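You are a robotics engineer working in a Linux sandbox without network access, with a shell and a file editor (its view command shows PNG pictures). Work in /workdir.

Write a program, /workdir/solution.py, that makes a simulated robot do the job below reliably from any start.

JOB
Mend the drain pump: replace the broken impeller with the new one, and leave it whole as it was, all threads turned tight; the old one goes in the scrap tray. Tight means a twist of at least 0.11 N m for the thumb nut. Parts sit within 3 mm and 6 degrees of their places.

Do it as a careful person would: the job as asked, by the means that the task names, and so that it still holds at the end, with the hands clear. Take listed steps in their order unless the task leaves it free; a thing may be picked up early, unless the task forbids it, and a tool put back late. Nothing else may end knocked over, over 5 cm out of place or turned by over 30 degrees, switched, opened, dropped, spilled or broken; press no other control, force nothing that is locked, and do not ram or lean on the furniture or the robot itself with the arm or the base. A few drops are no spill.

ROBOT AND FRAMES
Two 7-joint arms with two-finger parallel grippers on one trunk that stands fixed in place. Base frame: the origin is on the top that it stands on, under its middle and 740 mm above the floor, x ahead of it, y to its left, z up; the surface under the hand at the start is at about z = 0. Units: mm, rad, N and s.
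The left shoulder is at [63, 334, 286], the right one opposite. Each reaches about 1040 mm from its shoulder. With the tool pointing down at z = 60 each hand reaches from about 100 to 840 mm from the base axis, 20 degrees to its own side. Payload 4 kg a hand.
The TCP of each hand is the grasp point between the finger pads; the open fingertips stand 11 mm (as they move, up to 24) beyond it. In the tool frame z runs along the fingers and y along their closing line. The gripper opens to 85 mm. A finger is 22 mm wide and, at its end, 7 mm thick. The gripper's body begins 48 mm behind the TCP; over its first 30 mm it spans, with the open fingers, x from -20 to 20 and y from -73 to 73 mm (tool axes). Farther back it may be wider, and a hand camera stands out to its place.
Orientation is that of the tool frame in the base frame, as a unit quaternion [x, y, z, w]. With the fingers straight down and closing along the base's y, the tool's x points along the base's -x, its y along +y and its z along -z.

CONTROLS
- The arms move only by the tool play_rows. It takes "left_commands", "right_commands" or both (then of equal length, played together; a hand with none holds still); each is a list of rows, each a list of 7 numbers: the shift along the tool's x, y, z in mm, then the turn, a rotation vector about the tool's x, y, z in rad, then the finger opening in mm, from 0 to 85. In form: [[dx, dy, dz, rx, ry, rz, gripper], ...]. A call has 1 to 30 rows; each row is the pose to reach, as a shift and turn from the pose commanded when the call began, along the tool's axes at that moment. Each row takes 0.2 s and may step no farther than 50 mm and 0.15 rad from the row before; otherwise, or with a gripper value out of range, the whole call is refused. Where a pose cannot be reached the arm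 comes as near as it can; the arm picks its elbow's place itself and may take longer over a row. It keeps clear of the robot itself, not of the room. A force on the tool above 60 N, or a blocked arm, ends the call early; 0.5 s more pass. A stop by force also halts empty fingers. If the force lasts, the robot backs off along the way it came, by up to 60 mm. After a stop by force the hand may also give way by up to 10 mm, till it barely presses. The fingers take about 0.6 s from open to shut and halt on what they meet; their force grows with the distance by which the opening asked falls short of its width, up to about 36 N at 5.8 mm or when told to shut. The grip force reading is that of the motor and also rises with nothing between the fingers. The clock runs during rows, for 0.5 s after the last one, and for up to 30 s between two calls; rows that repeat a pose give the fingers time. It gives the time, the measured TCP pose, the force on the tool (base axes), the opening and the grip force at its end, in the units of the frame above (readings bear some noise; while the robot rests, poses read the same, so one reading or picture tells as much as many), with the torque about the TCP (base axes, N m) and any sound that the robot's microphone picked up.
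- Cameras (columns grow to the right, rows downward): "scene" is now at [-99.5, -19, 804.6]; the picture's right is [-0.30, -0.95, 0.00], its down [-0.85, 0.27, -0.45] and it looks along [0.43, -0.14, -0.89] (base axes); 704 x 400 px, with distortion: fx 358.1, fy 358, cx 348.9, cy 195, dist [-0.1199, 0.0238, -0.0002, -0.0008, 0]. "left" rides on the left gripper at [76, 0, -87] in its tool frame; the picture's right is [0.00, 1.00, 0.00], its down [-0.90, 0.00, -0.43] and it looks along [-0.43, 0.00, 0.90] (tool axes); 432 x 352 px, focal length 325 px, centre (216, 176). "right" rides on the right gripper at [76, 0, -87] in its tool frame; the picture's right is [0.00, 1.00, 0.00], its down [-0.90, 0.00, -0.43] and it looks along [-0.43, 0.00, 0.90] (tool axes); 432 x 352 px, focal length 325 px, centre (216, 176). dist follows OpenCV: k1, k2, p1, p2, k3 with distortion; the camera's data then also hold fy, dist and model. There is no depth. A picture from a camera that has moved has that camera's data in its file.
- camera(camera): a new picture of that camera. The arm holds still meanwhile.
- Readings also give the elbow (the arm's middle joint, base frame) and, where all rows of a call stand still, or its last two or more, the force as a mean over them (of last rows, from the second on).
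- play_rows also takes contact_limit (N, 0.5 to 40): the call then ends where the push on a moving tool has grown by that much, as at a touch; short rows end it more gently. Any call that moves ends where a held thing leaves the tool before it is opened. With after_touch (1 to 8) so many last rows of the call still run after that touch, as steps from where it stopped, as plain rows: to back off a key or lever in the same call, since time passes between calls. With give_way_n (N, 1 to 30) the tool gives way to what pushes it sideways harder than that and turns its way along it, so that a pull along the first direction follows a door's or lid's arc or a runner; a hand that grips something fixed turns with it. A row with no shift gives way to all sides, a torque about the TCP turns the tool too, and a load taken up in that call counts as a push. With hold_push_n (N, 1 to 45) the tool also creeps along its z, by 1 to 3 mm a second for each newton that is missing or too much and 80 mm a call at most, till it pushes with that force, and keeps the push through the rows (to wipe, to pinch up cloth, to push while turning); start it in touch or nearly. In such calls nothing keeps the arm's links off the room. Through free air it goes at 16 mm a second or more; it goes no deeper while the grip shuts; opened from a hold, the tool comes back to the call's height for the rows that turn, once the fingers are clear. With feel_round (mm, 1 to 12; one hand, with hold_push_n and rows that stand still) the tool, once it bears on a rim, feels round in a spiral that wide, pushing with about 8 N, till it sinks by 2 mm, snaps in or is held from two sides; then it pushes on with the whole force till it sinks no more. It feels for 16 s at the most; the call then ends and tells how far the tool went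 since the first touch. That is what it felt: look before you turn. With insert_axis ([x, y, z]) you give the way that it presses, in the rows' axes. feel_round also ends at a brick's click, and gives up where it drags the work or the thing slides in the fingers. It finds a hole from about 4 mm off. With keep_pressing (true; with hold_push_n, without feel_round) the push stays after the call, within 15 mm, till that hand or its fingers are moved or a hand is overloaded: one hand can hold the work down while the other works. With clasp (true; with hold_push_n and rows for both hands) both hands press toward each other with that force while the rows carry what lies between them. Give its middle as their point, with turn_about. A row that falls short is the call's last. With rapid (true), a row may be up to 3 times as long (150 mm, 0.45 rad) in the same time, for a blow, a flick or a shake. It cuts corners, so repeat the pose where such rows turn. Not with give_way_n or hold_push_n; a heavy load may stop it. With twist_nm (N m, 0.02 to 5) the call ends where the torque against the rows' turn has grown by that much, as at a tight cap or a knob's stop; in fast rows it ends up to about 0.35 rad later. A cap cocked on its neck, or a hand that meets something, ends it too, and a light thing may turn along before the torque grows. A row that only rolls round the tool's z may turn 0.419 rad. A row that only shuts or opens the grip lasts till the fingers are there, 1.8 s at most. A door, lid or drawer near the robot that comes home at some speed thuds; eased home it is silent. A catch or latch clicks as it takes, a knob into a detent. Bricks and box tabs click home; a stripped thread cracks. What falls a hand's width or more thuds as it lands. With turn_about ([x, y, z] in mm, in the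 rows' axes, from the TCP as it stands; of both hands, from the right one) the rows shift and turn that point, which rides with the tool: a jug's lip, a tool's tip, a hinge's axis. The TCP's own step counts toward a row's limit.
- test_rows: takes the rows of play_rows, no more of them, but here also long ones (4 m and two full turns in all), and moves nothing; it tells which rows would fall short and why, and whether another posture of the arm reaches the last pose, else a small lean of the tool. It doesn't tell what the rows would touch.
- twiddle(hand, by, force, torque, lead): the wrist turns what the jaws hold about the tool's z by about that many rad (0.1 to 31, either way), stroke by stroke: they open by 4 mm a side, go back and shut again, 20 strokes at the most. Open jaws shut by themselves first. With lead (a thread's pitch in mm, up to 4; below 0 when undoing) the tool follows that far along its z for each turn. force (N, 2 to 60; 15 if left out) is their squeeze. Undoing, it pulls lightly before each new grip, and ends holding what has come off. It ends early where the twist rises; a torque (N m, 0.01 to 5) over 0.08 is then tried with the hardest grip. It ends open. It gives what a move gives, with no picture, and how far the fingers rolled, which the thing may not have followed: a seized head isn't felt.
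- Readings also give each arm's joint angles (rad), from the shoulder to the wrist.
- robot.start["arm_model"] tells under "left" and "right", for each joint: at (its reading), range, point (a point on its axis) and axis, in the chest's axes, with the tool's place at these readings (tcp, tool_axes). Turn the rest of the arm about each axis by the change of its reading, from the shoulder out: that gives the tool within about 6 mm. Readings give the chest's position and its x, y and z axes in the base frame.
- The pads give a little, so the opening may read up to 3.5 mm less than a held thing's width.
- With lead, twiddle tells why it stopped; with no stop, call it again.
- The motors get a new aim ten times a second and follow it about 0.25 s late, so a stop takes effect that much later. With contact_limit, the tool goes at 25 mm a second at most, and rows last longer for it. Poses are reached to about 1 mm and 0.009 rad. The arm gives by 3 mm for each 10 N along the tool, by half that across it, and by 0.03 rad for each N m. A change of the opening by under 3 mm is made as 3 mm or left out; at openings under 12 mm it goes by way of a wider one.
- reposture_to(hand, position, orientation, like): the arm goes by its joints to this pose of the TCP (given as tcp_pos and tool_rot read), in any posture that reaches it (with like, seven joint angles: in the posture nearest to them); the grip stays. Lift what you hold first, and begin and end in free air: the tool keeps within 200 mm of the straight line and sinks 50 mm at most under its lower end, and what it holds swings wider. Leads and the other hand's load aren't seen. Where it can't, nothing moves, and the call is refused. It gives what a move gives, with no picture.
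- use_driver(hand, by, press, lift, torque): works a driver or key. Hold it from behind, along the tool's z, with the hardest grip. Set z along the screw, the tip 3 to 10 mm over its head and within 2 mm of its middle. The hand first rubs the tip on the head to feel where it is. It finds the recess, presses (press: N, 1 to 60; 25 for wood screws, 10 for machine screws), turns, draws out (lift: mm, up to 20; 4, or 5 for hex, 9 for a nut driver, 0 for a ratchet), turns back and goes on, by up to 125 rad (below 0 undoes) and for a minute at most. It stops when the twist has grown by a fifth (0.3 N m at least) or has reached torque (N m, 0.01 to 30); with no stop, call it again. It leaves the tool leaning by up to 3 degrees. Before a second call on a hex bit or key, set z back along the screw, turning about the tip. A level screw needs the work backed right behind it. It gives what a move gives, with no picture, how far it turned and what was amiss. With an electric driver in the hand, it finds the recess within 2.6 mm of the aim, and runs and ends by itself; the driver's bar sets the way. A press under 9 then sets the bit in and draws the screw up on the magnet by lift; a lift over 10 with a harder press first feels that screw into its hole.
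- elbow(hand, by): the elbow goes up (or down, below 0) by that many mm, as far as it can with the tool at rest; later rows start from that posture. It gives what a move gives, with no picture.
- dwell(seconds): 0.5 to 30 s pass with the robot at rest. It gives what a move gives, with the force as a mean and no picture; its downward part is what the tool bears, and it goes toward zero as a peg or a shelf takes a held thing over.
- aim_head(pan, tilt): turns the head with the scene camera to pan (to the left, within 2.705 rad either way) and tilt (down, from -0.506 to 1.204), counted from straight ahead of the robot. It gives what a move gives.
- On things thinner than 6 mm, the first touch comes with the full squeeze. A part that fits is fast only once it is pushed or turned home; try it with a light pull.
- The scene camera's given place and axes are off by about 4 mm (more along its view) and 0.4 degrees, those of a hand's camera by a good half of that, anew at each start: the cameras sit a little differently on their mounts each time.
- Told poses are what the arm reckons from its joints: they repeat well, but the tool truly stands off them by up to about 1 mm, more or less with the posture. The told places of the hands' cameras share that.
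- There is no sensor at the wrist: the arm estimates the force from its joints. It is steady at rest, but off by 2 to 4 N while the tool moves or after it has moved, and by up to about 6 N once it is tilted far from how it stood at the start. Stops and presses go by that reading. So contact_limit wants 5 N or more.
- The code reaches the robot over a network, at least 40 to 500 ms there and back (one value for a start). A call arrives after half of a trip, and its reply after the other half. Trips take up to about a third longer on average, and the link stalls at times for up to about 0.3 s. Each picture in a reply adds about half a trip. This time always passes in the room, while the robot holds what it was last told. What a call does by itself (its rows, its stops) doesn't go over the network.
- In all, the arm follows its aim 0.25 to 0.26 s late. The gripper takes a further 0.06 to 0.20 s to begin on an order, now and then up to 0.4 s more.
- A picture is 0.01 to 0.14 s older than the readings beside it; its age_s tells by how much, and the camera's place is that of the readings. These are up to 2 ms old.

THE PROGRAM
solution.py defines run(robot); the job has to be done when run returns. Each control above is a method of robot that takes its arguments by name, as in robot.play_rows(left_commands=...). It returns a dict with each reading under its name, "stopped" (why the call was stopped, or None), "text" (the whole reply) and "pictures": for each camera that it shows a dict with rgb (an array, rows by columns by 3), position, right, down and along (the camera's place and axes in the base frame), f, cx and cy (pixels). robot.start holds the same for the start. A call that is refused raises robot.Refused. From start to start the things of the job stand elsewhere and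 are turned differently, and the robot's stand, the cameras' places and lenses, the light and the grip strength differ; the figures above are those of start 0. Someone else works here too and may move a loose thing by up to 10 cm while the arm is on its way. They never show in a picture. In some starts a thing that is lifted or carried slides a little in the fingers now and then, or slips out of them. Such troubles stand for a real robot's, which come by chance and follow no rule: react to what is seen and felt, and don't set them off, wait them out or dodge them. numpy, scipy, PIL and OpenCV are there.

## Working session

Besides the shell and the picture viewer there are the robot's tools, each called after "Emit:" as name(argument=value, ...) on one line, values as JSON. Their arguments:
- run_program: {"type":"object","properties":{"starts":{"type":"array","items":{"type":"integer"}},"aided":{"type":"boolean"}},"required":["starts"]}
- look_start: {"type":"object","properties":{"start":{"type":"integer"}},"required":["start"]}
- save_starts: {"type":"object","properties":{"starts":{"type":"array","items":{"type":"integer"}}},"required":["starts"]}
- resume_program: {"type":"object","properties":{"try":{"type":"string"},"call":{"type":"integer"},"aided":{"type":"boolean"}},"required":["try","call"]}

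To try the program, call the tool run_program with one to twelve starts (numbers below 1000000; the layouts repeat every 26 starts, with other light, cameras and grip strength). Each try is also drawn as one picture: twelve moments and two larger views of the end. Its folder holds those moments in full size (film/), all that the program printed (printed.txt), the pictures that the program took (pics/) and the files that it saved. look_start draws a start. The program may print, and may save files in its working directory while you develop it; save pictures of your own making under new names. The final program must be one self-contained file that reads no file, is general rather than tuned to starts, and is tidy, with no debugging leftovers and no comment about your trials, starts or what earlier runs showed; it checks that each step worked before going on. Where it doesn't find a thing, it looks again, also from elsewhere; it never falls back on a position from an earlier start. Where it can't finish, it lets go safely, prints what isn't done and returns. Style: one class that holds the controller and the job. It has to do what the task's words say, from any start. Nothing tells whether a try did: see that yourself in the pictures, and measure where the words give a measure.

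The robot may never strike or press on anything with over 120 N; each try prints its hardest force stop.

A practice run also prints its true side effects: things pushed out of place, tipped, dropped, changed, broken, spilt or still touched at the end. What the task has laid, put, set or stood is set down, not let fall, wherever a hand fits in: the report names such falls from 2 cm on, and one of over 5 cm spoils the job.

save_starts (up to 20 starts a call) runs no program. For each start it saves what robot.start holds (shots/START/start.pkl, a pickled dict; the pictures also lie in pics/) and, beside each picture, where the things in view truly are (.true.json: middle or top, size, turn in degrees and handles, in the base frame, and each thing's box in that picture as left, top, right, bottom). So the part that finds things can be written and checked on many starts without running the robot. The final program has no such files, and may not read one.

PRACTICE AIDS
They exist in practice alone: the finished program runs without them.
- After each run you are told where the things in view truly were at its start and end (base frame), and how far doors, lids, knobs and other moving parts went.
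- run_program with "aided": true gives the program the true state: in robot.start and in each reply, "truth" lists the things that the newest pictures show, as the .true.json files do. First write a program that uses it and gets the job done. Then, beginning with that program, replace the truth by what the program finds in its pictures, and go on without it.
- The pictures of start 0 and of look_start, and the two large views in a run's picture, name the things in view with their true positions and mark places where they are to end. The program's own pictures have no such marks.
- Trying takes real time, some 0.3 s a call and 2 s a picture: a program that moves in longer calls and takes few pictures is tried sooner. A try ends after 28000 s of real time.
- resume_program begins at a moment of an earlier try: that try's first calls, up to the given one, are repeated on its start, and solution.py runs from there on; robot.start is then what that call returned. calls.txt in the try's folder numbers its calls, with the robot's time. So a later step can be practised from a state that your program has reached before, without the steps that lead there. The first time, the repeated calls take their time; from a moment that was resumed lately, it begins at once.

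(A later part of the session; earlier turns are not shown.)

```bash
cd /workdir; ls; ls dev dev/src; wc -l dev/src/*; cat dev/src/a_head.py dev/src/b_vision.py
```

```text
dev
pics
runs
shots
solution.py
start0
dev:
a.png
b.png
col.py
dims.pkl
dims.py
e1.py
e10.py
e11.py
e12.py
e2.py
e3.py
e4.py
e5.py
e6.py
e7.py
e8.py
e9.py
geo.py
kin.py
lay.py
lg.sh
lib.py
m0.png
m1.png
m2.png
mk.sh
mk1.txt
mk2.txt
mock.py
mock1.png
mock10.png
mock11.png
mock12.png
mock13.png
mock14.png
mock17.png
mock18.png
mock19.png
mock2.png
mock20.png
mock21.png
mock22.png
mock23.png
mock24.png
mock25.png
mock3.png
mock4.png
mock5.png
mock6.png
mont.py
rp.py
src
t1.py
t2.py
t3.py
t4.py
t5.py
tv.py
vis.py

dev/src:
a_head.py
b_vision.py
c_arm.py
d_plan.py
e_find.py
f_handle.py
g_pump.py
h_job.py
  156 dev/src/a_head.py
  329 dev/src/b_vision.py
  109 dev/src/c_arm.py
  140 dev/src/d_plan.py
   85 dev/src/e_find.py
  129 dev/src/f_handle.py
  135 dev/src/g_pump.py
   75 dev/src/h_job.py
 1158 total
"""Mends the drain pump: takes it apart, swaps the impeller and puts it together again.

Poses are 4 x 4 matrices in the base frame (mm, rad). A part's own frame lies in the middle of its
underside, with z up; the pump's x points at the stud opposite the spout.
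"""
import re
from types import SimpleNamespace as Record

import cv2
import numpy as np
from numpy.linalg import inv, norm
from scipy.spatial.transform import Rotation

_, ACROSS, UP = np.eye(3)
TURN = 2 * np.pi


def frame(at=(0, 0, 0), turn=(0, 0, 0)):
    """Poses from positions and rotation vectors, either of which may be a stack."""
    at, turn = np.broadcast_arrays(np.array(at, float), np.array(turn, float))
    pose = np.zeros(at.shape[:-1] + (4, 4))
    pose[..., :3, :3] = Rotation.from_rotvec(turn.reshape(-1, 3).copy()).as_matrix().reshape(at.shape + (3,))
    pose[..., :3, 3], pose[..., 3, 3] = at, 1
    return pose


def upright(at=(0, 0, 0), yaw=0.0):
    return frame(at, np.multiply.outer(yaw, UP))


def raised(pose, by):
    return frame(np.multiply.outer(by, UP)) @ pose


def pitched(angle):
    return frame(turn=np.multiply.outer(angle, ACROSS))


def drawn_back(tool, by):
    return tool @ frame(-by * UP)


def carry(pose, points):
    return points @ np.swapaxes(pose[..., :3, :3], -1, -2) + pose[..., None, :3, 3]


def rotvec(pose):
    return Rotation.from_matrix(pose[..., :3, :3].reshape(-1, 3, 3)).as_rotvec().reshape(pose.shape[:-2] + (3,))


def yaw_of(pose):
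    return np.arctan2(-pose[..., 0, 1], pose[..., 1, 1])


def tilt_of(pose):
    return np.arccos(np.clip(abs(pose[..., 2, 2]), 0, 1))


def apart(one, other):
    """The level distance between poses."""
    return norm(one[..., :2, 3] - other[..., :2, 3], axis=-1)


def circle(radius, z, at=(0, 0)):
    angles = np.linspace(0, TURN, 8 * int(2 + radius / 6), endpoint=False)
    return np.c_[at[0] + radius * np.cos(angles), at[1] + radius * np.sin(angles), np.full(len(angles), z)]


def drum(radius, low, high, at=(0, 0)):
    return np.r_[circle(radius, low, at), circle(radius, high, at)]


def bar(near, far, width, low, high, yaw=0.0):
    corners = [(x, y, z) for z in (low, high) for x in (near, far) for y in (-width / 2, width / 2)]
    return carry(upright(yaw=yaw), np.array(corners, float))


def block(low, high, radius=0.0, half=(0, 0), at=(0, 0)):
    """An upright obstacle: a rectangle widened by a radius, between two heights."""
    return frame((*at, (low + high) / 2)), np.array([*half, (high - low) / 2]), radius


# The robot.
SHOULDER = {'left': np.array([60, 330, 285.7]), 'right': np.array([60, -330, 285.7])}
SIDE = {'left': 1, 'right': -1}
OTHER = {'left': 'right', 'right': 'left'}
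UPPER_ARM, FOREARM, WRIST = 420.8, 314.3, 309.5
DOWN = np.diag([-1.0, 1.0, -1.0, 1.0])
CAMERA = frame((76, 0, -87), (0, -np.radians(25.5), 0)) @ upright(yaw=TURN / 4)
FINGERTIP = (20, 28, 40, 50, 54, 70, 85), (24.1, 23.9, 22.8, 21.1, 20.3, 16.5, 11)
TRUNK = [block(0, 150, 58), block(0, 850, 0, (95, 45), (-135, 0))]
TRUNK += [block(0, 350, 60, at=shoulder[:2]) for shoulder in SHOULDER.values()]
REACH = 246, 728
TWIST = np.radians([45, 315])
READY, RAISED = (0.04, 0, 1.46, 0, 1.64, 0), (-0.2, 0, 1.0, 0, 1.2, 0)
YAWS = np.radians(np.arange(0, 360, 15))
LEANS = np.radians([0, 8, -8, 15, -15, 22, -22, 29, -29])
OPEN, SHUT = 85, 0
STAND_OFF = 55
TIGHT = 0.17

# The things: convex solids and rings to find them by, blocks to keep clear of, and how to hold them.
ARMS = np.radians([0, 115, -115])
STUDS = 50 * np.c_[np.cos(ARMS), np.sin(ARMS)]
STUD_TOP, SHAFT_TOP, THREAD_START, PITCH = 109, 79, 102, 1.0
VANES = [bar(7, 20.1, 1.9, 3, 13, (k + 0.5) * TURN / 6) for k in range(6)]
TRAY_RIM = np.concatenate([circle(9, 26, (x, y)) for x in (-31, 31) for y in (-41, 41)])
PUMP = Record(
    solids=[bar(-59.5, 59.5, 148.6, 10, 10.3), drum(60.6, 54.4, 62), drum(2.6, 62, SHAFT_TOP)]
    + [drum(2.8, 62, 89, at) for at in STUDS]
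    + [np.r_[drum(3, 96, 107, at), circle(2, STUD_TOP, at)] for at in STUDS],
    rings=[circle(22.7, 62.9), circle(26.7, 62.9), circle(2.35, SHAFT_TOP)] + [circle(2, STUD_TOP, at) for at in STUDS],
    blocks=[block(0, 12, 2, (60, 75)), block(0, 110, 62)],
    core=58, face=62, radius=75, period=TURN)
CHAMBER = Record(
    solids=[drum(26.8, 0, 28), drum(9.9, -60, -25, (0, 14))[:, [2, 0, 1]]]
    + [drum(9.3, 0, 6.4, at) for at in STUDS] + [bar(22, 48, 14.5, 0, 6.4, yaw) for yaw in ARMS],
    rings=[circle(26.8, 28), circle(11.8, 28)] + [circle(3.3, 6.4, at) for at in STUDS],
    blocks=[block(0, 28, 61)],
    core=26, face=22, radius=61, period=TURN,
    entry=STUD_TOP, width=54, opening=68, tips=19, grips=np.radians([0, 180, 20, 160, 200, -20, 45, 135, 225, -45]))
COVER = Record(
    solids=[drum(27, 0, 6), np.r_[drum(14.2, 6, 36), circle(15.8, 32.3)]]
    + [drum(9.3, 0, 6, at) for at in STUDS] + [bar(22, 48, 14.9, 0, 6, yaw) for yaw in ARMS],
    rings=[circle(14.1, 36), circle(11.3, 36)] + [circle(3.25, 6, at) for at in STUDS],
    blocks=[block(0, 7, 60), block(0, 36, 27)],
    core=26, face=10, radius=60, period=TURN,
    entry=STUD_TOP, width=30, opening=46, tips=16.5, grips=YAWS)
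IMPELLER = Record(
    solids=[drum(20.2, 0, 3), drum(6.9, 3, 21)] + VANES,
    rings=[circle(6.9, 21), circle(3.1, 21)] + [vane[4:] for vane in VANES],
    blocks=[block(0, 21, 22)],
    core=19, face=7, radius=21, period=TURN / 6,
    entry=SHAFT_TOP, width=40, opening=54, tips=0.7, grips=np.radians(np.arange(0, 360, 60)))
NUT = Record(
    solids=[drum(10.3, 5, 16)], rings=[circle(3.2, 16)], blocks=[block(0, 16, 12)],
    core=10, face=13, radius=11, period=0,
    entry=STUD_TOP, width=21, opening=31, tips=4.2, grips=YAWS)
TRAY = Record(
    solids=[np.r_[TRAY_RIM, TRAY_RIM * (0.95, 0.95, 0)]], rings=[TRAY_RIM],
    blocks=[block(0, 27, 2, *wall) for side in (1, -1) for wall in (((0, 48), (38 * side, 0)), ((38, 0), (0, 48 * side)))],
    core=42, face=13, radius=64, period=TURN / 2, floor=4)
LEAFLET = Record(slope=np.radians(30), length=305, width=420, foot=193)

# How far a fit may move a pose: along x, y, z, and about them.
STANDING = np.array([4, 4, 0.01, 1e-4, 1e-4, 0.1])
HELD = np.array([4, 4, 0.05, 1e-3, 1e-3, 0.1])
FREE = np.array([4, 4, 4, 0.1, 0.1, 0.1])
GOOD_FIT = 0.36

# The top-down map of the table.
CELL = 3
GRID = np.stack(np.meshgrid(np.arange(-600, 1000, CELL), np.arange(-1000, 1000, CELL), [0], indexing='ij'),
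                -1)[:, :, 0].astype(float)


class PumpRepair:
    """The controller of the two arms and the job that they do."""

    def __init__(self, robot):
        def thing(name, shape, colour, seat=None, place='pump'):
            return Record(name=name, shape=shape, colour=colour, seat=seat, place=place, pose=None, hold=None,
                          taker=None)

        self.robot = robot
        self.reading = robot.start
        self.hand = self.main = self.held = None
        self.grip = OPEN
        self.bias = {hand: np.zeros(3) for hand in SIDE}
        self.lens = {}
        self.pump = thing('pump', PUMP, 'dark', place='table')
        self.tray = thing('scrap tray', TRAY, 'red', place='table')
        self.old = thing('broken impeller', IMPELLER, 'brown', upright((0, 0, 64)))
        self.new = thing('new impeller', IMPELLER, 'pale', upright((0, 0, 64)), 'table')
        self.chamber = thing('pump chamber', CHAMBER, 'grey', upright((0, 0, 62)))
        self.cover = thing('inlet cover', COVER, 'pale', upright((0, 0, 90)))
        self.nuts = [thing(f'thumb nut {k + 1}', NUT, 'blue', upright((*at, 96))) for k, at in enumerate(STUDS)]
        self.things = [self.pump, self.tray, self.old, self.new, self.chamber, self.cover, *self.nuts]
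        self.fixtures = list(TRUNK)
        self.bare = np.zeros(GRID.shape[:2], bool)
        self.table = np.ones(GRID.shape[:2], bool)

    # ------------------------------------------------------------------ pictures

    def look(self, camera=None):
        camera = camera or self.hand
        view = self.develop(self.robot.camera(camera=camera)['pictures'][camera], camera)
        if camera in SIDE:
            self.bias[camera] = view.tool[:3, 3] - self.reading[camera + '_tcp_pos']
        return view

    def develop(self, picture, camera):
        """Turns a picture into a pinhole view with its edge directions and colour classes."""
        rgb = picture['rgb'].astype(np.float32)
        centre = np.array([picture['cx'], picture['cy']]) - 0.5
        if 'dist' in picture:
            matrix = np.array([[picture['f'], 0, centre[0]], [0, picture['fy'], centre[1]], [0, 0, 1]])
            pinhole = np.array([[picture['f'], 0, centre[0]], [0, picture['f'], centre[1]], [0, 0, 1]])
            rgb = cv2.undistort(rgb, matrix, np.array(picture['dist'], float), None, pinhole)
        told = np.eye(4)
        told[:3] = np.c_[picture['right'], picture['down'], picture['along'], picture['position']]
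        image = cv2.GaussianBlur(rgb, (0, 0), 0.7)
        slope = (cv2.Sobel(image, -1, 1, 0) + 1j * cv2.Sobel(image, -1, 0, 1)) / 8
        edges = (slope ** 2).sum(2) / ((abs(slope) ** 2).sum(2) + 16)
        edges = cv2.GaussianBlur(edges.real, (0, 0), 0.9) + 1j * cv2.GaussianBlur(edges.imag, (0, 0), 0.9)
        red, light, blue = np.log(image + 6).transpose(2, 0, 1)
        red, blue = red - light, blue - light
        green = (red + blue < -0.14) & (red < 0.12) & (blue < -0.08)
        light = light - np.median(light[green] if green.any() else light)
        plain = ~green & (red < 0.2) & (blue - red < 0.15)
        colours = dict(green=green, blue=blue - red > 0.2, red=(red > 0.45) & (blue > -0.45),
                       brown=(red > 0.2) & (red < 0.45) & (blue < -0.28), pale=plain & (light > -0.4),
                       grey=plain & (light > -1.1), dark=plain & (light < -0.35))
        view = Record(image=image, edges=edges, colours=colours, focal=picture['f'], centre=centre, fingers=[],
                      camera=told @ self.lens.get(camera, np.eye(4)),
                      doubt=np.array([0, 0, 0 if camera in self.lens else 4, 0, 0, 0]))
        if camera in SIDE:
            view.tool = told @ inv(CAMERA)
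            view.fingers = [carry(view.tool, solid) for solid in self.fingers(self.reading[camera + '_gripper_width'])]
        return view

    @staticmethod
    def fingers(width):
        """Convex solids that cover the fingers and their links, in the tool frame."""
        tip, inner = np.interp(width, *FINGERTIP), width / 2
        pad = (inner - 1, tip + 1), (inner + 8, tip + 1), (inner - 1, tip - 45), (inner + 24, tip - 45)
        link = (inner + 3, tip - 40), (inner + 24, tip - 40), (inner + 3, -62), (75, -62), (62, tip - 55)
        return [np.array([(x, side * y, z) for x in (-half, half) for y, z in section])
                for side in (1, -1) for half, section in ((12, pad), (20, link))]

    @staticmethod
    def project(view, points, camera=None):
        camera = view.camera if camera is None else camera
        local = (points - camera[:3, 3]) @ camera[:3, :3]
        return view.focal * local[..., :2] / np.maximum(local[..., 2:], 5) + view.centre

    @staticmethod
    def sample(image, pixels, outside=0):
        column, row = np.moveaxis(np.round(pixels).astype(int), -1, 0)
        inside = (column > 1) & (row > 1) & (column < image.shape[1] - 2) & (row < image.shape[0] - 2)
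        return np.where(inside, image[row * inside, column * inside], outside)

    # ------------------------------------------------------------------ fitting outlines

    def pose_of(self, part):
        if part.place == 'pump':
            return None if self.pump.pose is None else self.pump.pose @ part.seat
        return self.tool() @ part.hold if part.place == 'hand' else part.pose

    def body(self, part, what):
        """A thing's solids or rings in its own frame; the pump's include those of the parts on it."""
        own = list(getattr(part.shape, what))
        if part is self.pump:
            own += [carry(other.seat, piece) for other in self.things if other.place == 'pump'
                    for piece in getattr(other.shape, what)]
        return own

    def heights(self, view, part, pose):
        """For each pixel, the top of the highest known solid in it."""
        solids = [carry(pose, solid) for solid in self.body(part, 'solids')]
        for other in self.things:
            counted = other is part or (other.place == 'pump' and part is self.pump)
            if not counted and other is not self.tray and self.pose_of(other) is not None:
                solids += [carry(self.pose_of(other), solid) for solid in other.shape.solids]
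        layers = sorted(((solid[:, 2].max(), solid) for solid in solids), key=lambda layer: layer[0])
        heights = np.full(view.image.shape[:2], -50, np.float32)
        for top, solid in layers + [(999, finger) for finger in view.fingers]:
            hull = cv2.convexHull(np.round(16 * self.project(view, solid).clip(-4000, 4000)).astype(np.int32))
            cv2.fillConvexPoly(heights, hull, float(top), shift=4)
        return heights

    def outline(self, view, part, pose, only_round=False):
        """Points on the thing's visible edges, in its own frame, with the edges' normals in the picture."""
        heights = self.heights(view, part, pose)
        points, normals = [np.zeros((0, 3))], [np.zeros((0, 2))]
        for what, step_down in (('solids', 0.3), ('rings', -0.3)):
            for piece in self.body(part, what):
                radii = norm(piece[:, :2], axis=1)
                if only_round and (len(piece) <= 8 or np.ptp(radii) > 2):
                    continue
                placed = carry(pose, piece)
                top, pixels = placed[:, 2].max(), self.project(view, placed)
                first = cv2.convexHull(pixels.astype(np.float32), returnPoints=False)[:, 0]
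                second = np.roll(first, -1)
                sides = pixels[second] - pixels[first]
                lengths = norm(sides, axis=1) + 1e-9
                ends = np.cumsum(lengths)
                along = np.linspace(0, ends[-1], int(np.clip(ends[-1] / 2.5, 10, 400)), endpoint=False)
                side = np.searchsorted(ends, along, 'right')
                back = ((ends[side] - along) / lengths[side])[:, None]
                spots = pixels[second[side]] - back * sides[side]
                outward = sides[side][:, ::-1] * (1, -1) / lengths[side, None]
                seen = ((self.sample(heights, spots - 2.5 * outward, 999) < top + 0.3)
                        & (self.sample(heights, spots + 2.5 * outward, 999) < top - step_down))
                points.append((back * piece[first[side]] + (1 - back) * piece[second[side]])[seen])
                normals.append(outward[seen])
        return np.concatenate(points), np.concatenate(normals)

    def slide(self, view, part, pose, reach, only_round=False):
        """The level shift of the pose that lays the outline best along the picture's edges, and its score."""
        points, normals = self.outline(view, part, pose, only_round)
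        step = 2 * norm(pose[:3, 3] + part.shape.face * UP - view.camera[:3, 3]) / view.focal
        steps = step * np.arange(-np.ceil(reach / step), np.ceil(reach / step) + 1)
        shifts = np.stack(np.meshgrid(steps, steps, [0]), -1).reshape(-1, 3)
        edges = self.sample(view.edges, self.project(view, carry(pose, points) + shifts[:, None]))
        scores = (edges @ (normals @ (1, -1j)) ** 2).real / (len(points) + 15)
        return frame(shifts[scores.argmax()]) @ pose, scores.max()

    def edge_marks(self, view, part, pose, reach):
        """The outline's points, and where along its normals the picture's edges really lie."""
        points, normals = self.outline(view, part, pose)
        if not len(points):
            return points, normals, np.zeros(0), np.zeros(0)
        pixels = self.project(view, carry(pose, points))
        steps = np.arange(-reach - 1, reach + 1.01, 0.5)
        probes = (pixels[:, None] + steps[:, None] * normals[:, None]).astype(np.float32)
        profile = cv2.remap(view.image, probes, None, cv2.INTER_LINEAR, borderMode=cv2.BORDER_REPLICATE)
        slope = norm(profile[:, 2:] - profile[:, :-2], axis=2)
        before, here, after = slope[:, :-2], slope[:, 1:-1], slope[:, 2:]
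        merit = here * (here >= before) * (here >= after) * np.exp(-(steps[2:-2] / reach) ** 2)
        best = np.arange(len(points)), merit.argmax(1)
        bend = np.minimum(before[best] - 2 * here[best] + after[best], -1e-3)
        offsets = steps[2:-2][best[1]] + np.clip(0.25 * (before[best] - after[best]) / bend, -0.5, 0.5)
        return points, normals, (pixels * normals).sum(1) + offsets, np.minimum(here[best] / 20, 1) * merit.any(1)

    def fit(self, views, part, guess, spread, starts=None):
        """Refines a pose on the edges of one or more views; gives it and the correction of their camera."""
        scale, change = np.r_[spread, views[0].doubt], np.zeros(12)

        def moved(change):
            shift, turn, lens_shift, lens_turn = (change * scale).reshape(4, 3)
            return frame(guess[:3, 3] + shift, turn) @ frame(-guess[:3, 3]) @ guess, frame(lens_shift, lens_turn)

        def misfit(change):
            pose, lens = moved(change)
            return np.concatenate([
                weights * ((self.project(view, carry(pose, points), view.camera @ lens) * normals).sum(1) - targets)
                for view, (points, normals, targets, weights) in zip(views, marks)])

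        for reach in (4, 3, 2, 1.5, 1.5):
            pose, lens = moved(change)
            marks = [self.edge_marks(Record(**{**vars(view), 'camera': view.camera @ lens}), part, start, reach)
                     for view, start in zip(views, starts or [pose] * len(views))]
            errors = misfit(change)
            slopes = np.stack([misfit(change + nudge) - errors for nudge in 1e-3 * np.eye(12)], 1) / 1e-3
            step = np.zeros(12)
            for softness in (20 if starts else 2, 1, 0.5, 0.3, 0.3):
                trust = slopes.T / (1 + ((errors + slopes @ step) / (softness * reach)) ** 2)
                step = -np.linalg.solve(trust @ slopes + 4 * np.eye(12), trust @ errors + 4 * change)
            change, starts = change + step, None
        return moved(change)

    def match(self, view, part, guess, reach=5, spin=False, spread=STANDING):
        """The pose near the guess (with spin, at any yaw) that fits the picture best, and how well it does."""
        pose = guess
        if part is not self.tray:
            pose, reach = self.slide(view, part, guess, reach, only_round=spin)[0], 1
        if spin or part is self.tray:
            count = int(spin * part.shape.period * part.shape.radius / 2.6) + 1
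            yaws = (np.arange(count) - count // 2) * part.shape.period / count
            pose = max((self.slide(view, part, pose @ upright(yaw=yaw), reach) for yaw in yaws),
                       key=lambda found: found[1])[0]
        pose, lens = self.fit([view], part, pose, spread)
        return pose, self.slide(Record(**{**vars(view), 'camera': view.camera @ lens}), part, pose, 0)[1]

    # ------------------------------------------------------------------ finding things

    def from_above(self, view, colour, height):
        """A colour class of the view, laid out on the map as if it lay at that height."""
        return self.sample(view.colours[colour], self.project(view, GRID + height * UP))

    def hints(self, views, part):
        """Places with a patch of the thing's colour and size, those amid bare table first."""
        def mean(mask, inner, outer):
            steps = CELL * np.arange(-(outer // CELL), outer // CELL + 1)
            radii = np.hypot(steps, steps[:, None])
            ring = np.float32((radii >= inner) & (radii <= outer))
            return cv2.filter2D(np.float32(mask), -1, ring / ring.sum())

        shape, response = part.shape, 0
        for view in views:
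            inside = mean(self.from_above(view, part.colour, shape.face), 0, shape.core)
            around = mean(self.from_above(view, 'green', shape.face), shape.radius + 6, shape.radius + 21)
            response = np.maximum(response, inside * (around + 0.5 * (part.colour in ('red', 'blue'))) * self.table)
        found = []
        while response.max() > 0.2 and len(found) < 6:
            at = GRID[np.unravel_index(response.argmax(), response.shape)]
            response[norm(GRID - at, axis=2) < shape.radius + 15] = 0
            found.append(upright(at))
        return [hint for hint in found if not self.taken(part, hint)]

    def taken(self, part, pose):
        """Whether a place is that of the pump or of another thing that looks the same."""
        return any(other is not part and other.place == 'table' and other.pose is not None
                   and apart(pose, other.pose) < other.shape.core + 5
                   for other in self.things if other is self.pump or other.colour == part.colour)

    def recognise(self, view, part):
        """Finds a thing that stands on the table, where it was last seen or else anywhere in the view."""
        found = [] if part.pose is None else [self.match(view, part, part.pose, 8, spin=part is not self.pump)]
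        if not found or found[0][1] < GOOD_FIT + 0.12 or not self.coloured(view, part, found[0][0]):
            found += [self.match(view, part, hint, 6 + part.shape.core / 2, spin=True)
                      for hint in self.hints([view], part)]
        found = [(pose, score) for pose, score in found if score > GOOD_FIT and self.coloured(view, part, pose)]
        if found:
            part.pose = max(found, key=lambda candidate: candidate[1])[0]
        return bool(found)

    def coloured(self, view, part, pose):
        face = carry(pose, circle(0.7 * part.shape.core, part.shape.face))
        return self.sample(view.colours[part.colour], self.project(view, face)).mean() > 0.2

    def check_hold(self, view):
        """Measures how the held part lies in the fingers; it may have slid since it was taken."""
        part = self.held
        pose, score = self.match(view, part, self.pose_of(part), 2, spread=HELD)
        guesses = [raised(pose, -drop) for drop in (0, 3, 6)]
        slid, better = max((self.match(view, part, guess, 6, spread=FREE) for guess in guesses),
                           key=lambda found: found[1])
        if better > score + 0.08:
            pose, score = slid, better
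        if score > GOOD_FIT - 0.1:
            part.hold = inv(view.tool) @ pose

    def rise_of(self, view, part):
        """How far a part stands above its seat in the pump, or None if it is not there."""
        seat = self.pump.pose @ part.seat
        pose = max((raised(seat, rise) for rise in range(-2, 50)), key=lambda pose: self.slide(view, part, pose, 0)[1])
        pose, score = self.match(view, part, pose, 0, spread=FREE * (0.01, 0.01, 1, 1, 1, 1))
        if score > GOOD_FIT - 0.1 and self.coloured(view, part, pose):
            return pose[2, 3] - seat[2, 3] + 10 * tilt_of(pose)
        return None

    def looks_bare(self, view, pose, radius):
        """Whether the table is bare round a place, as far as the hand and its load let it be seen."""
        pixels = self.project(view, GRID[norm(GRID - pose[:3, 3] * (1, 1, 0), axis=2) < radius])
        hidden = cv2.dilate(self.heights(view, self.held, self.pose_of(self.held)), np.ones((13, 13))) > 0
        return self.sample(~view.colours['green'] & ~hidden, pixels).sum() * CELL ** 2 < 120

    def map_table(self, views):
        """Marks where the table lies, and where it was seen to be bare."""
        for view in views:
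            self.bare |= self.from_above(view, 'green', 0).astype(bool)
        bare = cv2.morphologyEx(self.bare.astype(np.uint8), cv2.MORPH_CLOSE, np.ones((3, 3)))
        wide = cv2.morphologyEx(bare, cv2.MORPH_OPEN, np.ones((17, 17)))
        if not wide.any():
            raise RuntimeError('the table is not to be seen')
        self.table = cv2.fillConvexPoly(np.zeros_like(wide), cv2.convexHull(cv2.findNonZero(wide)), 1) > 0
        self.bare = (bare > 0) & self.table

    def map_walls(self):
        """Walls may stand along the back and the ends of the table."""
        top = carry(inv(self.pump.pose), GRID[self.table])
        (_, right, _), (back, left, _) = top.min(0), top.max(0)
        for at in (back + 1000, 0), (0, left + 1000), (0, right - 1000):
            centre, half, radius = block(0, 1500, 0, (1000, 1000), at)
            self.fixtures.append((self.pump.pose @ centre, half, radius))

    def map_leaflet(self, views):
        """Fits the leaning board: pale just inside its border and not just outside."""
        def border(margin):
            across, upward = LEAFLET.width / 2 + margin, np.linspace(0, LEAFLET.length, 12)
            flat = [(0, side * across, up) for side in (-1, 1) for up in upward[1:-1]]
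            flat += [(0, y, up) for y in np.linspace(-190, 190, 14) for up in (-margin, LEAFLET.length + margin)]
            return carry(pitched(LEAFLET.slope), np.array(flat))

        def best(around, reach, step, yaws, margin):
            steps = np.arange(-reach, reach + 1, step)
            shifts = np.stack(np.meshgrid(steps, steps, [0]), -1).reshape(-1, 3)
            poses = np.concatenate([around @ upright(shifts, yaw) for yaw in yaws])
            fits = 0
            for view in views:
                inner, outer = (self.sample(view.colours['pale'], self.project(view, carry(poses, border(side))), edge)
                                for side, edge in ((-margin, False), (margin, True)))
                fits = fits | inner & ~outer
            return poses[fits.sum(1).argmax()], fits.mean(1).max()

        pose, _ = best(self.pump.pose @ frame((240, 0, 0)), 240, 12, np.radians(np.arange(-40, 41, 4)), 10)
        pose, score = best(pose, 15, 3, np.radians(np.arange(-4, 5)), 5)
        if score > 0.3:
            for lean, (centre, half, radius) in (
                    (LEAFLET.slope, block(0, LEAFLET.length + 12, 12, (0, LEAFLET.width / 2))),
                    (0, block(0, 10, 5, (LEAFLET.foot / 2, LEAFLET.width / 2), (LEAFLET.foot / 2, 0)))):
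                self.fixtures.append((pose @ pitched(lean) @ centre, half, radius))
```

```bash
cd /workdir; cat dev/src/c_arm.py dev/src/d_plan.py
```

```text
    # ------------------------------------------------------------------ moving an arm

    def tool(self):
        return frame(np.add(self.reading[self.hand + '_tcp_pos'], self.bias[self.hand]),
                     Rotation.from_quat(self.reading[self.hand + '_tool_rot']).as_rotvec())

    def width(self):
        return self.reading[self.hand + '_gripper_width']

    def send(self, rows, **options):
        """Plays rows; tells whether they were stopped. A part that leaves the fingers raises InterruptedError."""
        self.reading = self.robot.play_rows(**{self.hand + '_commands': np.array(rows, float).tolist()}, **options)
        self.grip = rows[-1][6]
        stopped = self.reading['stopped'] or ''
        if self.held and ('left the tool' in stopped or self.width() < self.held.shape.width / 2):
            raise InterruptedError
        return bool(stopped)

    def rows_to(self, poses):
        """Rows that lead from where the tool stands through the poses."""
        steps, rows, last = inv(self.tool()) @ poses, [], np.zeros(3)
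        for step, turn in zip(steps, rotvec(steps)):
            windings = np.outer(1 + TURN * np.arange(-1, 2) / max(norm(turn), 1e-9), turn)
            last = windings[norm(windings - last, axis=1).argmin()]
            rows.append([*step[:3, 3], *last, self.grip])
        return rows

    def rows_in_reach(self, rows):
        text = self.robot.test_rows(**{self.hand + '_commands': np.array(rows, float).tolist()})['text']
        short = re.search(r'fall short: row (\d+)', text)
        return int(short.group(1)) - 1 if short else len(rows)

    def move(self, *waypoints, step=35, **options):
        """Goes straight from pose to pose; tells whether it was stopped."""
        poses = [self.tool()]
        for waypoint in waypoints:
            change = inv(poses[-1]) @ waypoint
            shift, turn = change[:3, 3], rotvec(change)
            shares = np.linspace(0, 1, int(max(norm(shift) / step, norm(turn) / 0.12)) + 2)[1:, None]
            poses += list(poses[-1] @ frame(shares * shift, shares * turn))
        return self.follow(np.array(poses[1:]), **options)

    def follow(self, poses, **options):
        for chunk in np.array_split(poses, (len(poses) + 19) // 20):
            if norm((inv(self.tool()) @ chunk[0])[:3, 3]) > 49 or norm(rotvec(inv(self.tool()) @ chunk[0])) > 0.149:
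                return True
            if self.send(self.rows_to(chunk), **options):
                return True
        return False

    def lower(self, goal, pushes):
        """Sinks onto a pose with growing pushes; gives the height that is left."""
        for push in pushes:
            self.move(raised(goal, -1.5 - 0.3 * push), step=4, contact_limit=push)
            gap = self.tool()[2, 3] - goal[2, 3]
            if gap < 1.5:
                break
        return gap

    def squeeze(self, part):
        """Shuts the fingers; tells whether they hold something as wide as the part."""
        self.send([[0, 0, 0, 0, 0, 0, SHUT]])
        return abs(self.width() - part.shape.width) < 4

    def release(self, opening, back):
        """Opens the fingers and draws them straight back."""
        self.held = None
        self.send([[0, 0, -share * back, 0, 0, 0, opening] for share in (0, 0, 0.1, 0.3, 0.6, 1)])

    def swing(self, hand, *postures):
        """Takes an arm by its joints through postures, each a bearing and the six further angles."""
        side = SIDE[hand]
        joints = np.array(self.reading[hand + '_joint angles'])
        for bearing, angles in postures:
            start, end = joints, np.array([-side * bearing, *angles])
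            count = int((abs(end - start) * (1, 1, 1, 1, 1, 1, 0.4)).max() / 0.5) + 1
            for joints in np.linspace(start, end, count + 1)[1:]:
                roll, pitch = side * joints[::2] * (-1, 1, 1, 1), joints[1::2]
                pose = frame(SHOULDER[hand])
                for link, length in enumerate((UPPER_ARM, FOREARM, WRIST)):
                    pose = pose @ upright(yaw=roll[link]) @ pitched(pitch[link]) @ frame(length * UP)
                pose = pose @ upright(yaw=roll[3] + np.pi)
                self.reading = self.robot.reposture_to(
                    hand=hand, position=pose[:3, 3].tolist(), like=joints.tolist(),
                    orientation=Rotation.from_matrix(pose[:3, :3]).as_quat().tolist())
                if self.reading['stopped']:
                    raise RuntimeError(f'the {hand} arm met something on its way')

    def stowage(self, hand):
        """The bearing of the pump from an arm, and how far the arm leans away from it while it waits."""
        x, y, _ = self.pump.pose[:3, 3] - SHOULDER[hand]
        return np.arctan2(y, x), 0.55 if np.hypot(x, y) < 400 else 0.2

    def stow(self, hand):
        bearing, lean = self.stowage(hand)
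        x, y, _ = self.reading[hand + '_tcp_pos'] - SHOULDER[hand]
        self.swing(hand, (np.arctan2(y, x), RAISED), (bearing, (-lean, 0, lean + 0.2, 0, 1.0, 0)))

    def use(self, hand):
        """Brings an arm out; the other one waits upright."""
        if hand != self.hand:
            if self.hand:
                if not self.travel(self.polar_pose(self.hand, np.array([self.stowage(self.hand)[0], 330, 420, np.pi, 0, 0]))):
                    raise RuntimeError(f'the {self.hand} arm cannot make way')
                self.stow(self.hand)
            bearing = self.stowage(hand)[0]
            self.swing(hand, (bearing, RAISED), (bearing, READY))
            self.hand, self.grip = hand, OPEN

    # ------------------------------------------------------------------ keeping clear

    @staticmethod
    def polar(hand, poses):
        """Tool poses as the wrist's bearing and radius, the tool's height, its twist and its lean."""
        wrist = drawn_back(poses, WRIST)[..., :3, 3] - SHOULDER[hand]
        bearing = np.arctan2(wrist[..., 1], wrist[..., 0])
        turn = upright(yaw=-bearing) @ poses @ DOWN
        lean = np.cross(UP, turn[..., :3, 2]) / np.sinc(tilt_of(turn) / np.pi)[..., None]
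        twist = yaw_of(frame(turn=-lean) @ turn) % TURN
        return np.stack([bearing, norm(wrist[..., :2], axis=-1), poses[..., 2, 3], twist, lean[..., 0], lean[..., 1]], -1)

    @staticmethod
    def polar_pose(hand, states):
        """The tool poses of polar states, with the wrist drawn into its reach."""
        bearing, radius, height, twist, *lean = np.moveaxis(states, -1, 0)
        turn = frame(turn=np.stack([*lean, 0 * twist], -1)) @ upright(yaw=twist) @ DOWN
        rise = height - WRIST * turn[..., 2, 2] - SHOULDER[hand][2]
        radius = np.clip(radius, *(np.sqrt(np.maximum(reach ** 2 - rise ** 2, 0)) for reach in REACH))
        wrist = frame(np.stack([np.minimum(radius, 885 - 0.75 * rise), 0 * radius, rise], -1))
        return upright(SHOULDER[hand], bearing) @ wrist @ drawn_back(turn, -WRIST)

    @staticmethod
    def hanging(hand, at):
        """Tool poses straight down at given places, with the wrist in the middle of its range."""
        x, y, _ = np.moveaxis(at - SHOULDER[hand], -1, 0)
        return upright(at, np.arctan2(-y, -x)) @ DOWN

    def obstacles(self, hand, ignore):
        other = OTHER[hand]
        bearing, lean = self.stowage(other)
        centre, half, radius = block(0, UPPER_ARM + 50, 55)
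        blocks = self.fixtures + [(upright(SHOULDER[other], bearing) @ pitched(-lean) @ centre, half, radius)]
        for thing in self.things:
            pose = self.pose_of(thing)
            skipped = thing is self.held or thing is ignore or (thing.place == 'pump' and ignore is self.pump)
            if pose is not None and not skipped:
                blocks += [(pose @ centre, half, radius) for centre, half, radius in thing.shape.blocks]
        return blocks

    def balls(self, opening):
        """Spheres (x, y, z, radius) that stand for the hand and its load, in the tool frame."""
        tip, inner, link = np.interp(opening, *FINGERTIP), opening / 2, 39 + 16 * opening / OPEN
        half = [(x, inner + 3.5, tip - 4, 4) for x in (-7, 7)] + [(x, inner + 5, tip - 17, 6) for x in (-6, 6)]
        half += [(0, inner + 9, tip - 34, 13), (0, link, -52, 18), (0, link, -80, 18), (74, 10, -90, 14)]
        balls = [(x, side * y, z, radius) for side in (1, -1) for x, y, z, radius in half] + [(50, 0, -100, 22)]
        balls += [(0, 0, z, 45) for z in np.linspace(-90, -WRIST, 6)]
        if self.held:
            balls += [(*at, 0) for at in carry(self.held.hold, circle(self.held.shape.radius, 1)[::4])]
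        return np.array(balls)

    def room(self, hand, poses, opening, ignore=None):
        """For each tool pose, how far the arm and its load are from the things and from the limits of its joints."""
        bearing, radius = self.polar(hand, poses)[:, :2].T
        wrist = drawn_back(poses, WRIST)[:, :3, 3]
        rise = wrist[:, 2] - SHOULDER[hand][2]
        span = np.hypot(radius, rise)
        within = span.clip(*REACH)
        lift = np.arctan2(radius, rise) - np.arccos((UPPER_ARM ** 2 + within ** 2 - FOREARM ** 2) / (2 * UPPER_ARM * within))
        bend = np.arccos((within ** 2 - UPPER_ARM ** 2 - FOREARM ** 2) / (2 * UPPER_ARM * FOREARM))
        elbow = upright(SHOULDER[hand], bearing) @ pitched(lift) @ frame(UPPER_ARM * UP) @ pitched(bend)
        bent = inv(elbow) @ poses
        way = np.where(bent[:, 0, 2] < 0, -1, 1)
        angles = (np.arctan2(bent[:, 1, 2], way * bent[:, 0, 2]), np.arccos(bent[:, 2, 2].clip(-1, 1)),
                  np.arctan2(bent[:, 2, 1], way * bent[:, 2, 0]))
        room = np.min([span - REACH[0], REACH[1] - span, bearing * 100 + 295, 295 - bearing * 100]
                      + [100 * (limit - abs(angle)) for limit, angle in zip((1.3, 1.95, 2.4), angles)], 0)
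        balls = self.balls(opening)
        forearm = wrist[:, None] + np.linspace(0.15, 1, 6)[:, None] * (elbow[:, :3, 3] - wrist)[:, None]
        points = np.concatenate([carry(poses, balls[:, :3]), forearm], 1)
        sizes = np.r_[balls[:, 3], [45] * 6]
        for centre, half, radius in self.obstacles(hand, ignore):
            beyond = abs((points - centre[:3, 3]) @ centre[:3, :3]) - half
            level = norm(beyond[..., :2].clip(0), axis=-1) - radius
            distance = np.hypot(level.clip(0), beyond[..., 2].clip(0)) + np.maximum(level, beyond[..., 2]).clip(None, 0)
            room = np.minimum(room, (distance - sizes).min(1))
        return room

    def ways(self, goal):
        """Free ways up, across and down to a pose as rows of poses, the clearest and shortest first."""
        start, end = self.polar(self.hand, np.array([self.tool(), goal]))
        wound = np.pi - SIDE[self.hand] * self.reading[self.hand + '_joint angles'][6]
        start[3] += TURN * np.round((wound - start[3]) / TURN)
        found = []
        for height in np.unique(np.maximum((0, 175, 260, 335, 410), max(start[2], end[2]))):
            for radius in None, 190, 260, 340, 430, 530:
                corners = np.array([start, start, start, end, end, end])
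                corners[1:5, 2] = height
                if radius:
                    corners[2:4, 1] = radius
                states = np.concatenate([np.linspace(one, other, count) for one, other, count
                                         in zip(corners, corners[1:], (8, 10, 36, 10, 8))])
                poses = self.polar_pose(self.hand, states)
                steps = inv(poses[:-1]) @ poses[1:]
                rows = np.maximum(norm(steps[:, :3, 3], axis=1) / 38, norm(rotvec(steps), axis=1) / 0.12) + 1e-6
                room = self.room(self.hand, poses, max(self.grip, self.width()))
                if room.min() > min(0, room[0], room[-1]) - 1.5:
                    marks = np.linspace(0, rows.sum(), int(rows.sum()) + 2)[1:]
                    spaced = np.stack([np.interp(marks, np.r_[0, rows.cumsum()], column) for column in states.T], 1)
                    found.append((rows @ (1 + ((25 - room[1:]).clip(0) / 8) ** 2), spaced))
        return [self.polar_pose(self.hand, states) for _, states in sorted(found, key=lambda way: way[0])[:3]]

    def travel(self, goal, *beyond):
        """Goes to a pose if it, and any beyond it, can be reached; tells whether the tool is there."""
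        for way in self.ways(goal):
            trial = self.rows_to(np.array([*way[::-(len(way) // 29 + 1)][::-1], *beyond]))
            if self.rows_in_reach(trial) == len(trial):
                return not self.follow(way) and norm((inv(self.tool()) @ goal)[:3, 3]) < 12
        return False

    def go_over(self, goals, stand_off, opening, ignore=None, costs=0, hands=None):
        """Picks the best of many tool poses and travels to stand off from it; gives it, or None if none will do."""
        hovers = drawn_back(goals, stand_off)
        for hand in hands or [self.hand]:
            room = np.minimum(self.room(hand, goals, opening, ignore), self.room(hand, hovers, opening, ignore))
            twist, lean = self.polar(hand, goals)[:, 3], tilt_of(goals)
            merit = room.clip(None, 20) - costs - 14 * (lean > 0.07) - 20 * lean - 2 * abs(twist - np.pi)
            if hand == self.hand:
                merit -= 2 * abs(twist - self.polar(hand, self.tool())[3])
            merit[room < 0] = -np.inf
            for _ in range(min(10, np.isfinite(merit).sum())):
                best = merit.argmax()
                self.use(hand)
                self.grip = SHUT if self.held else opening
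                if self.travel(hovers[best], goals[best]):
                    return goals[best]
                merit -= 8 * (apart(goals, goals[best]) < 80) * (1 + (abs(twist - twist[best]) < 0.4))
                merit[best] = -np.inf
        return None

    def free_rolls(self):
        """How far the tool can roll either way where it stands."""
        ends = []
        for limit in self.polar(self.hand, self.tool())[3] - TWIST[::-1]:
            rolls = np.linspace(0, limit, 31)
            room = self.room(self.hand, self.tool() @ upright(yaw=rolls[1:]), NUT.opening, self.pump)
            clear = min(np.cumprod(room > -10).sum(), self.rows_in_reach([[0, 0, 0, 0, 0, roll, self.grip] for roll in rolls[1:]]))
            ends.append(rolls[clear])
        return min(ends[0] + 0.05, 0), max(ends[1] - 0.05, 0)
```

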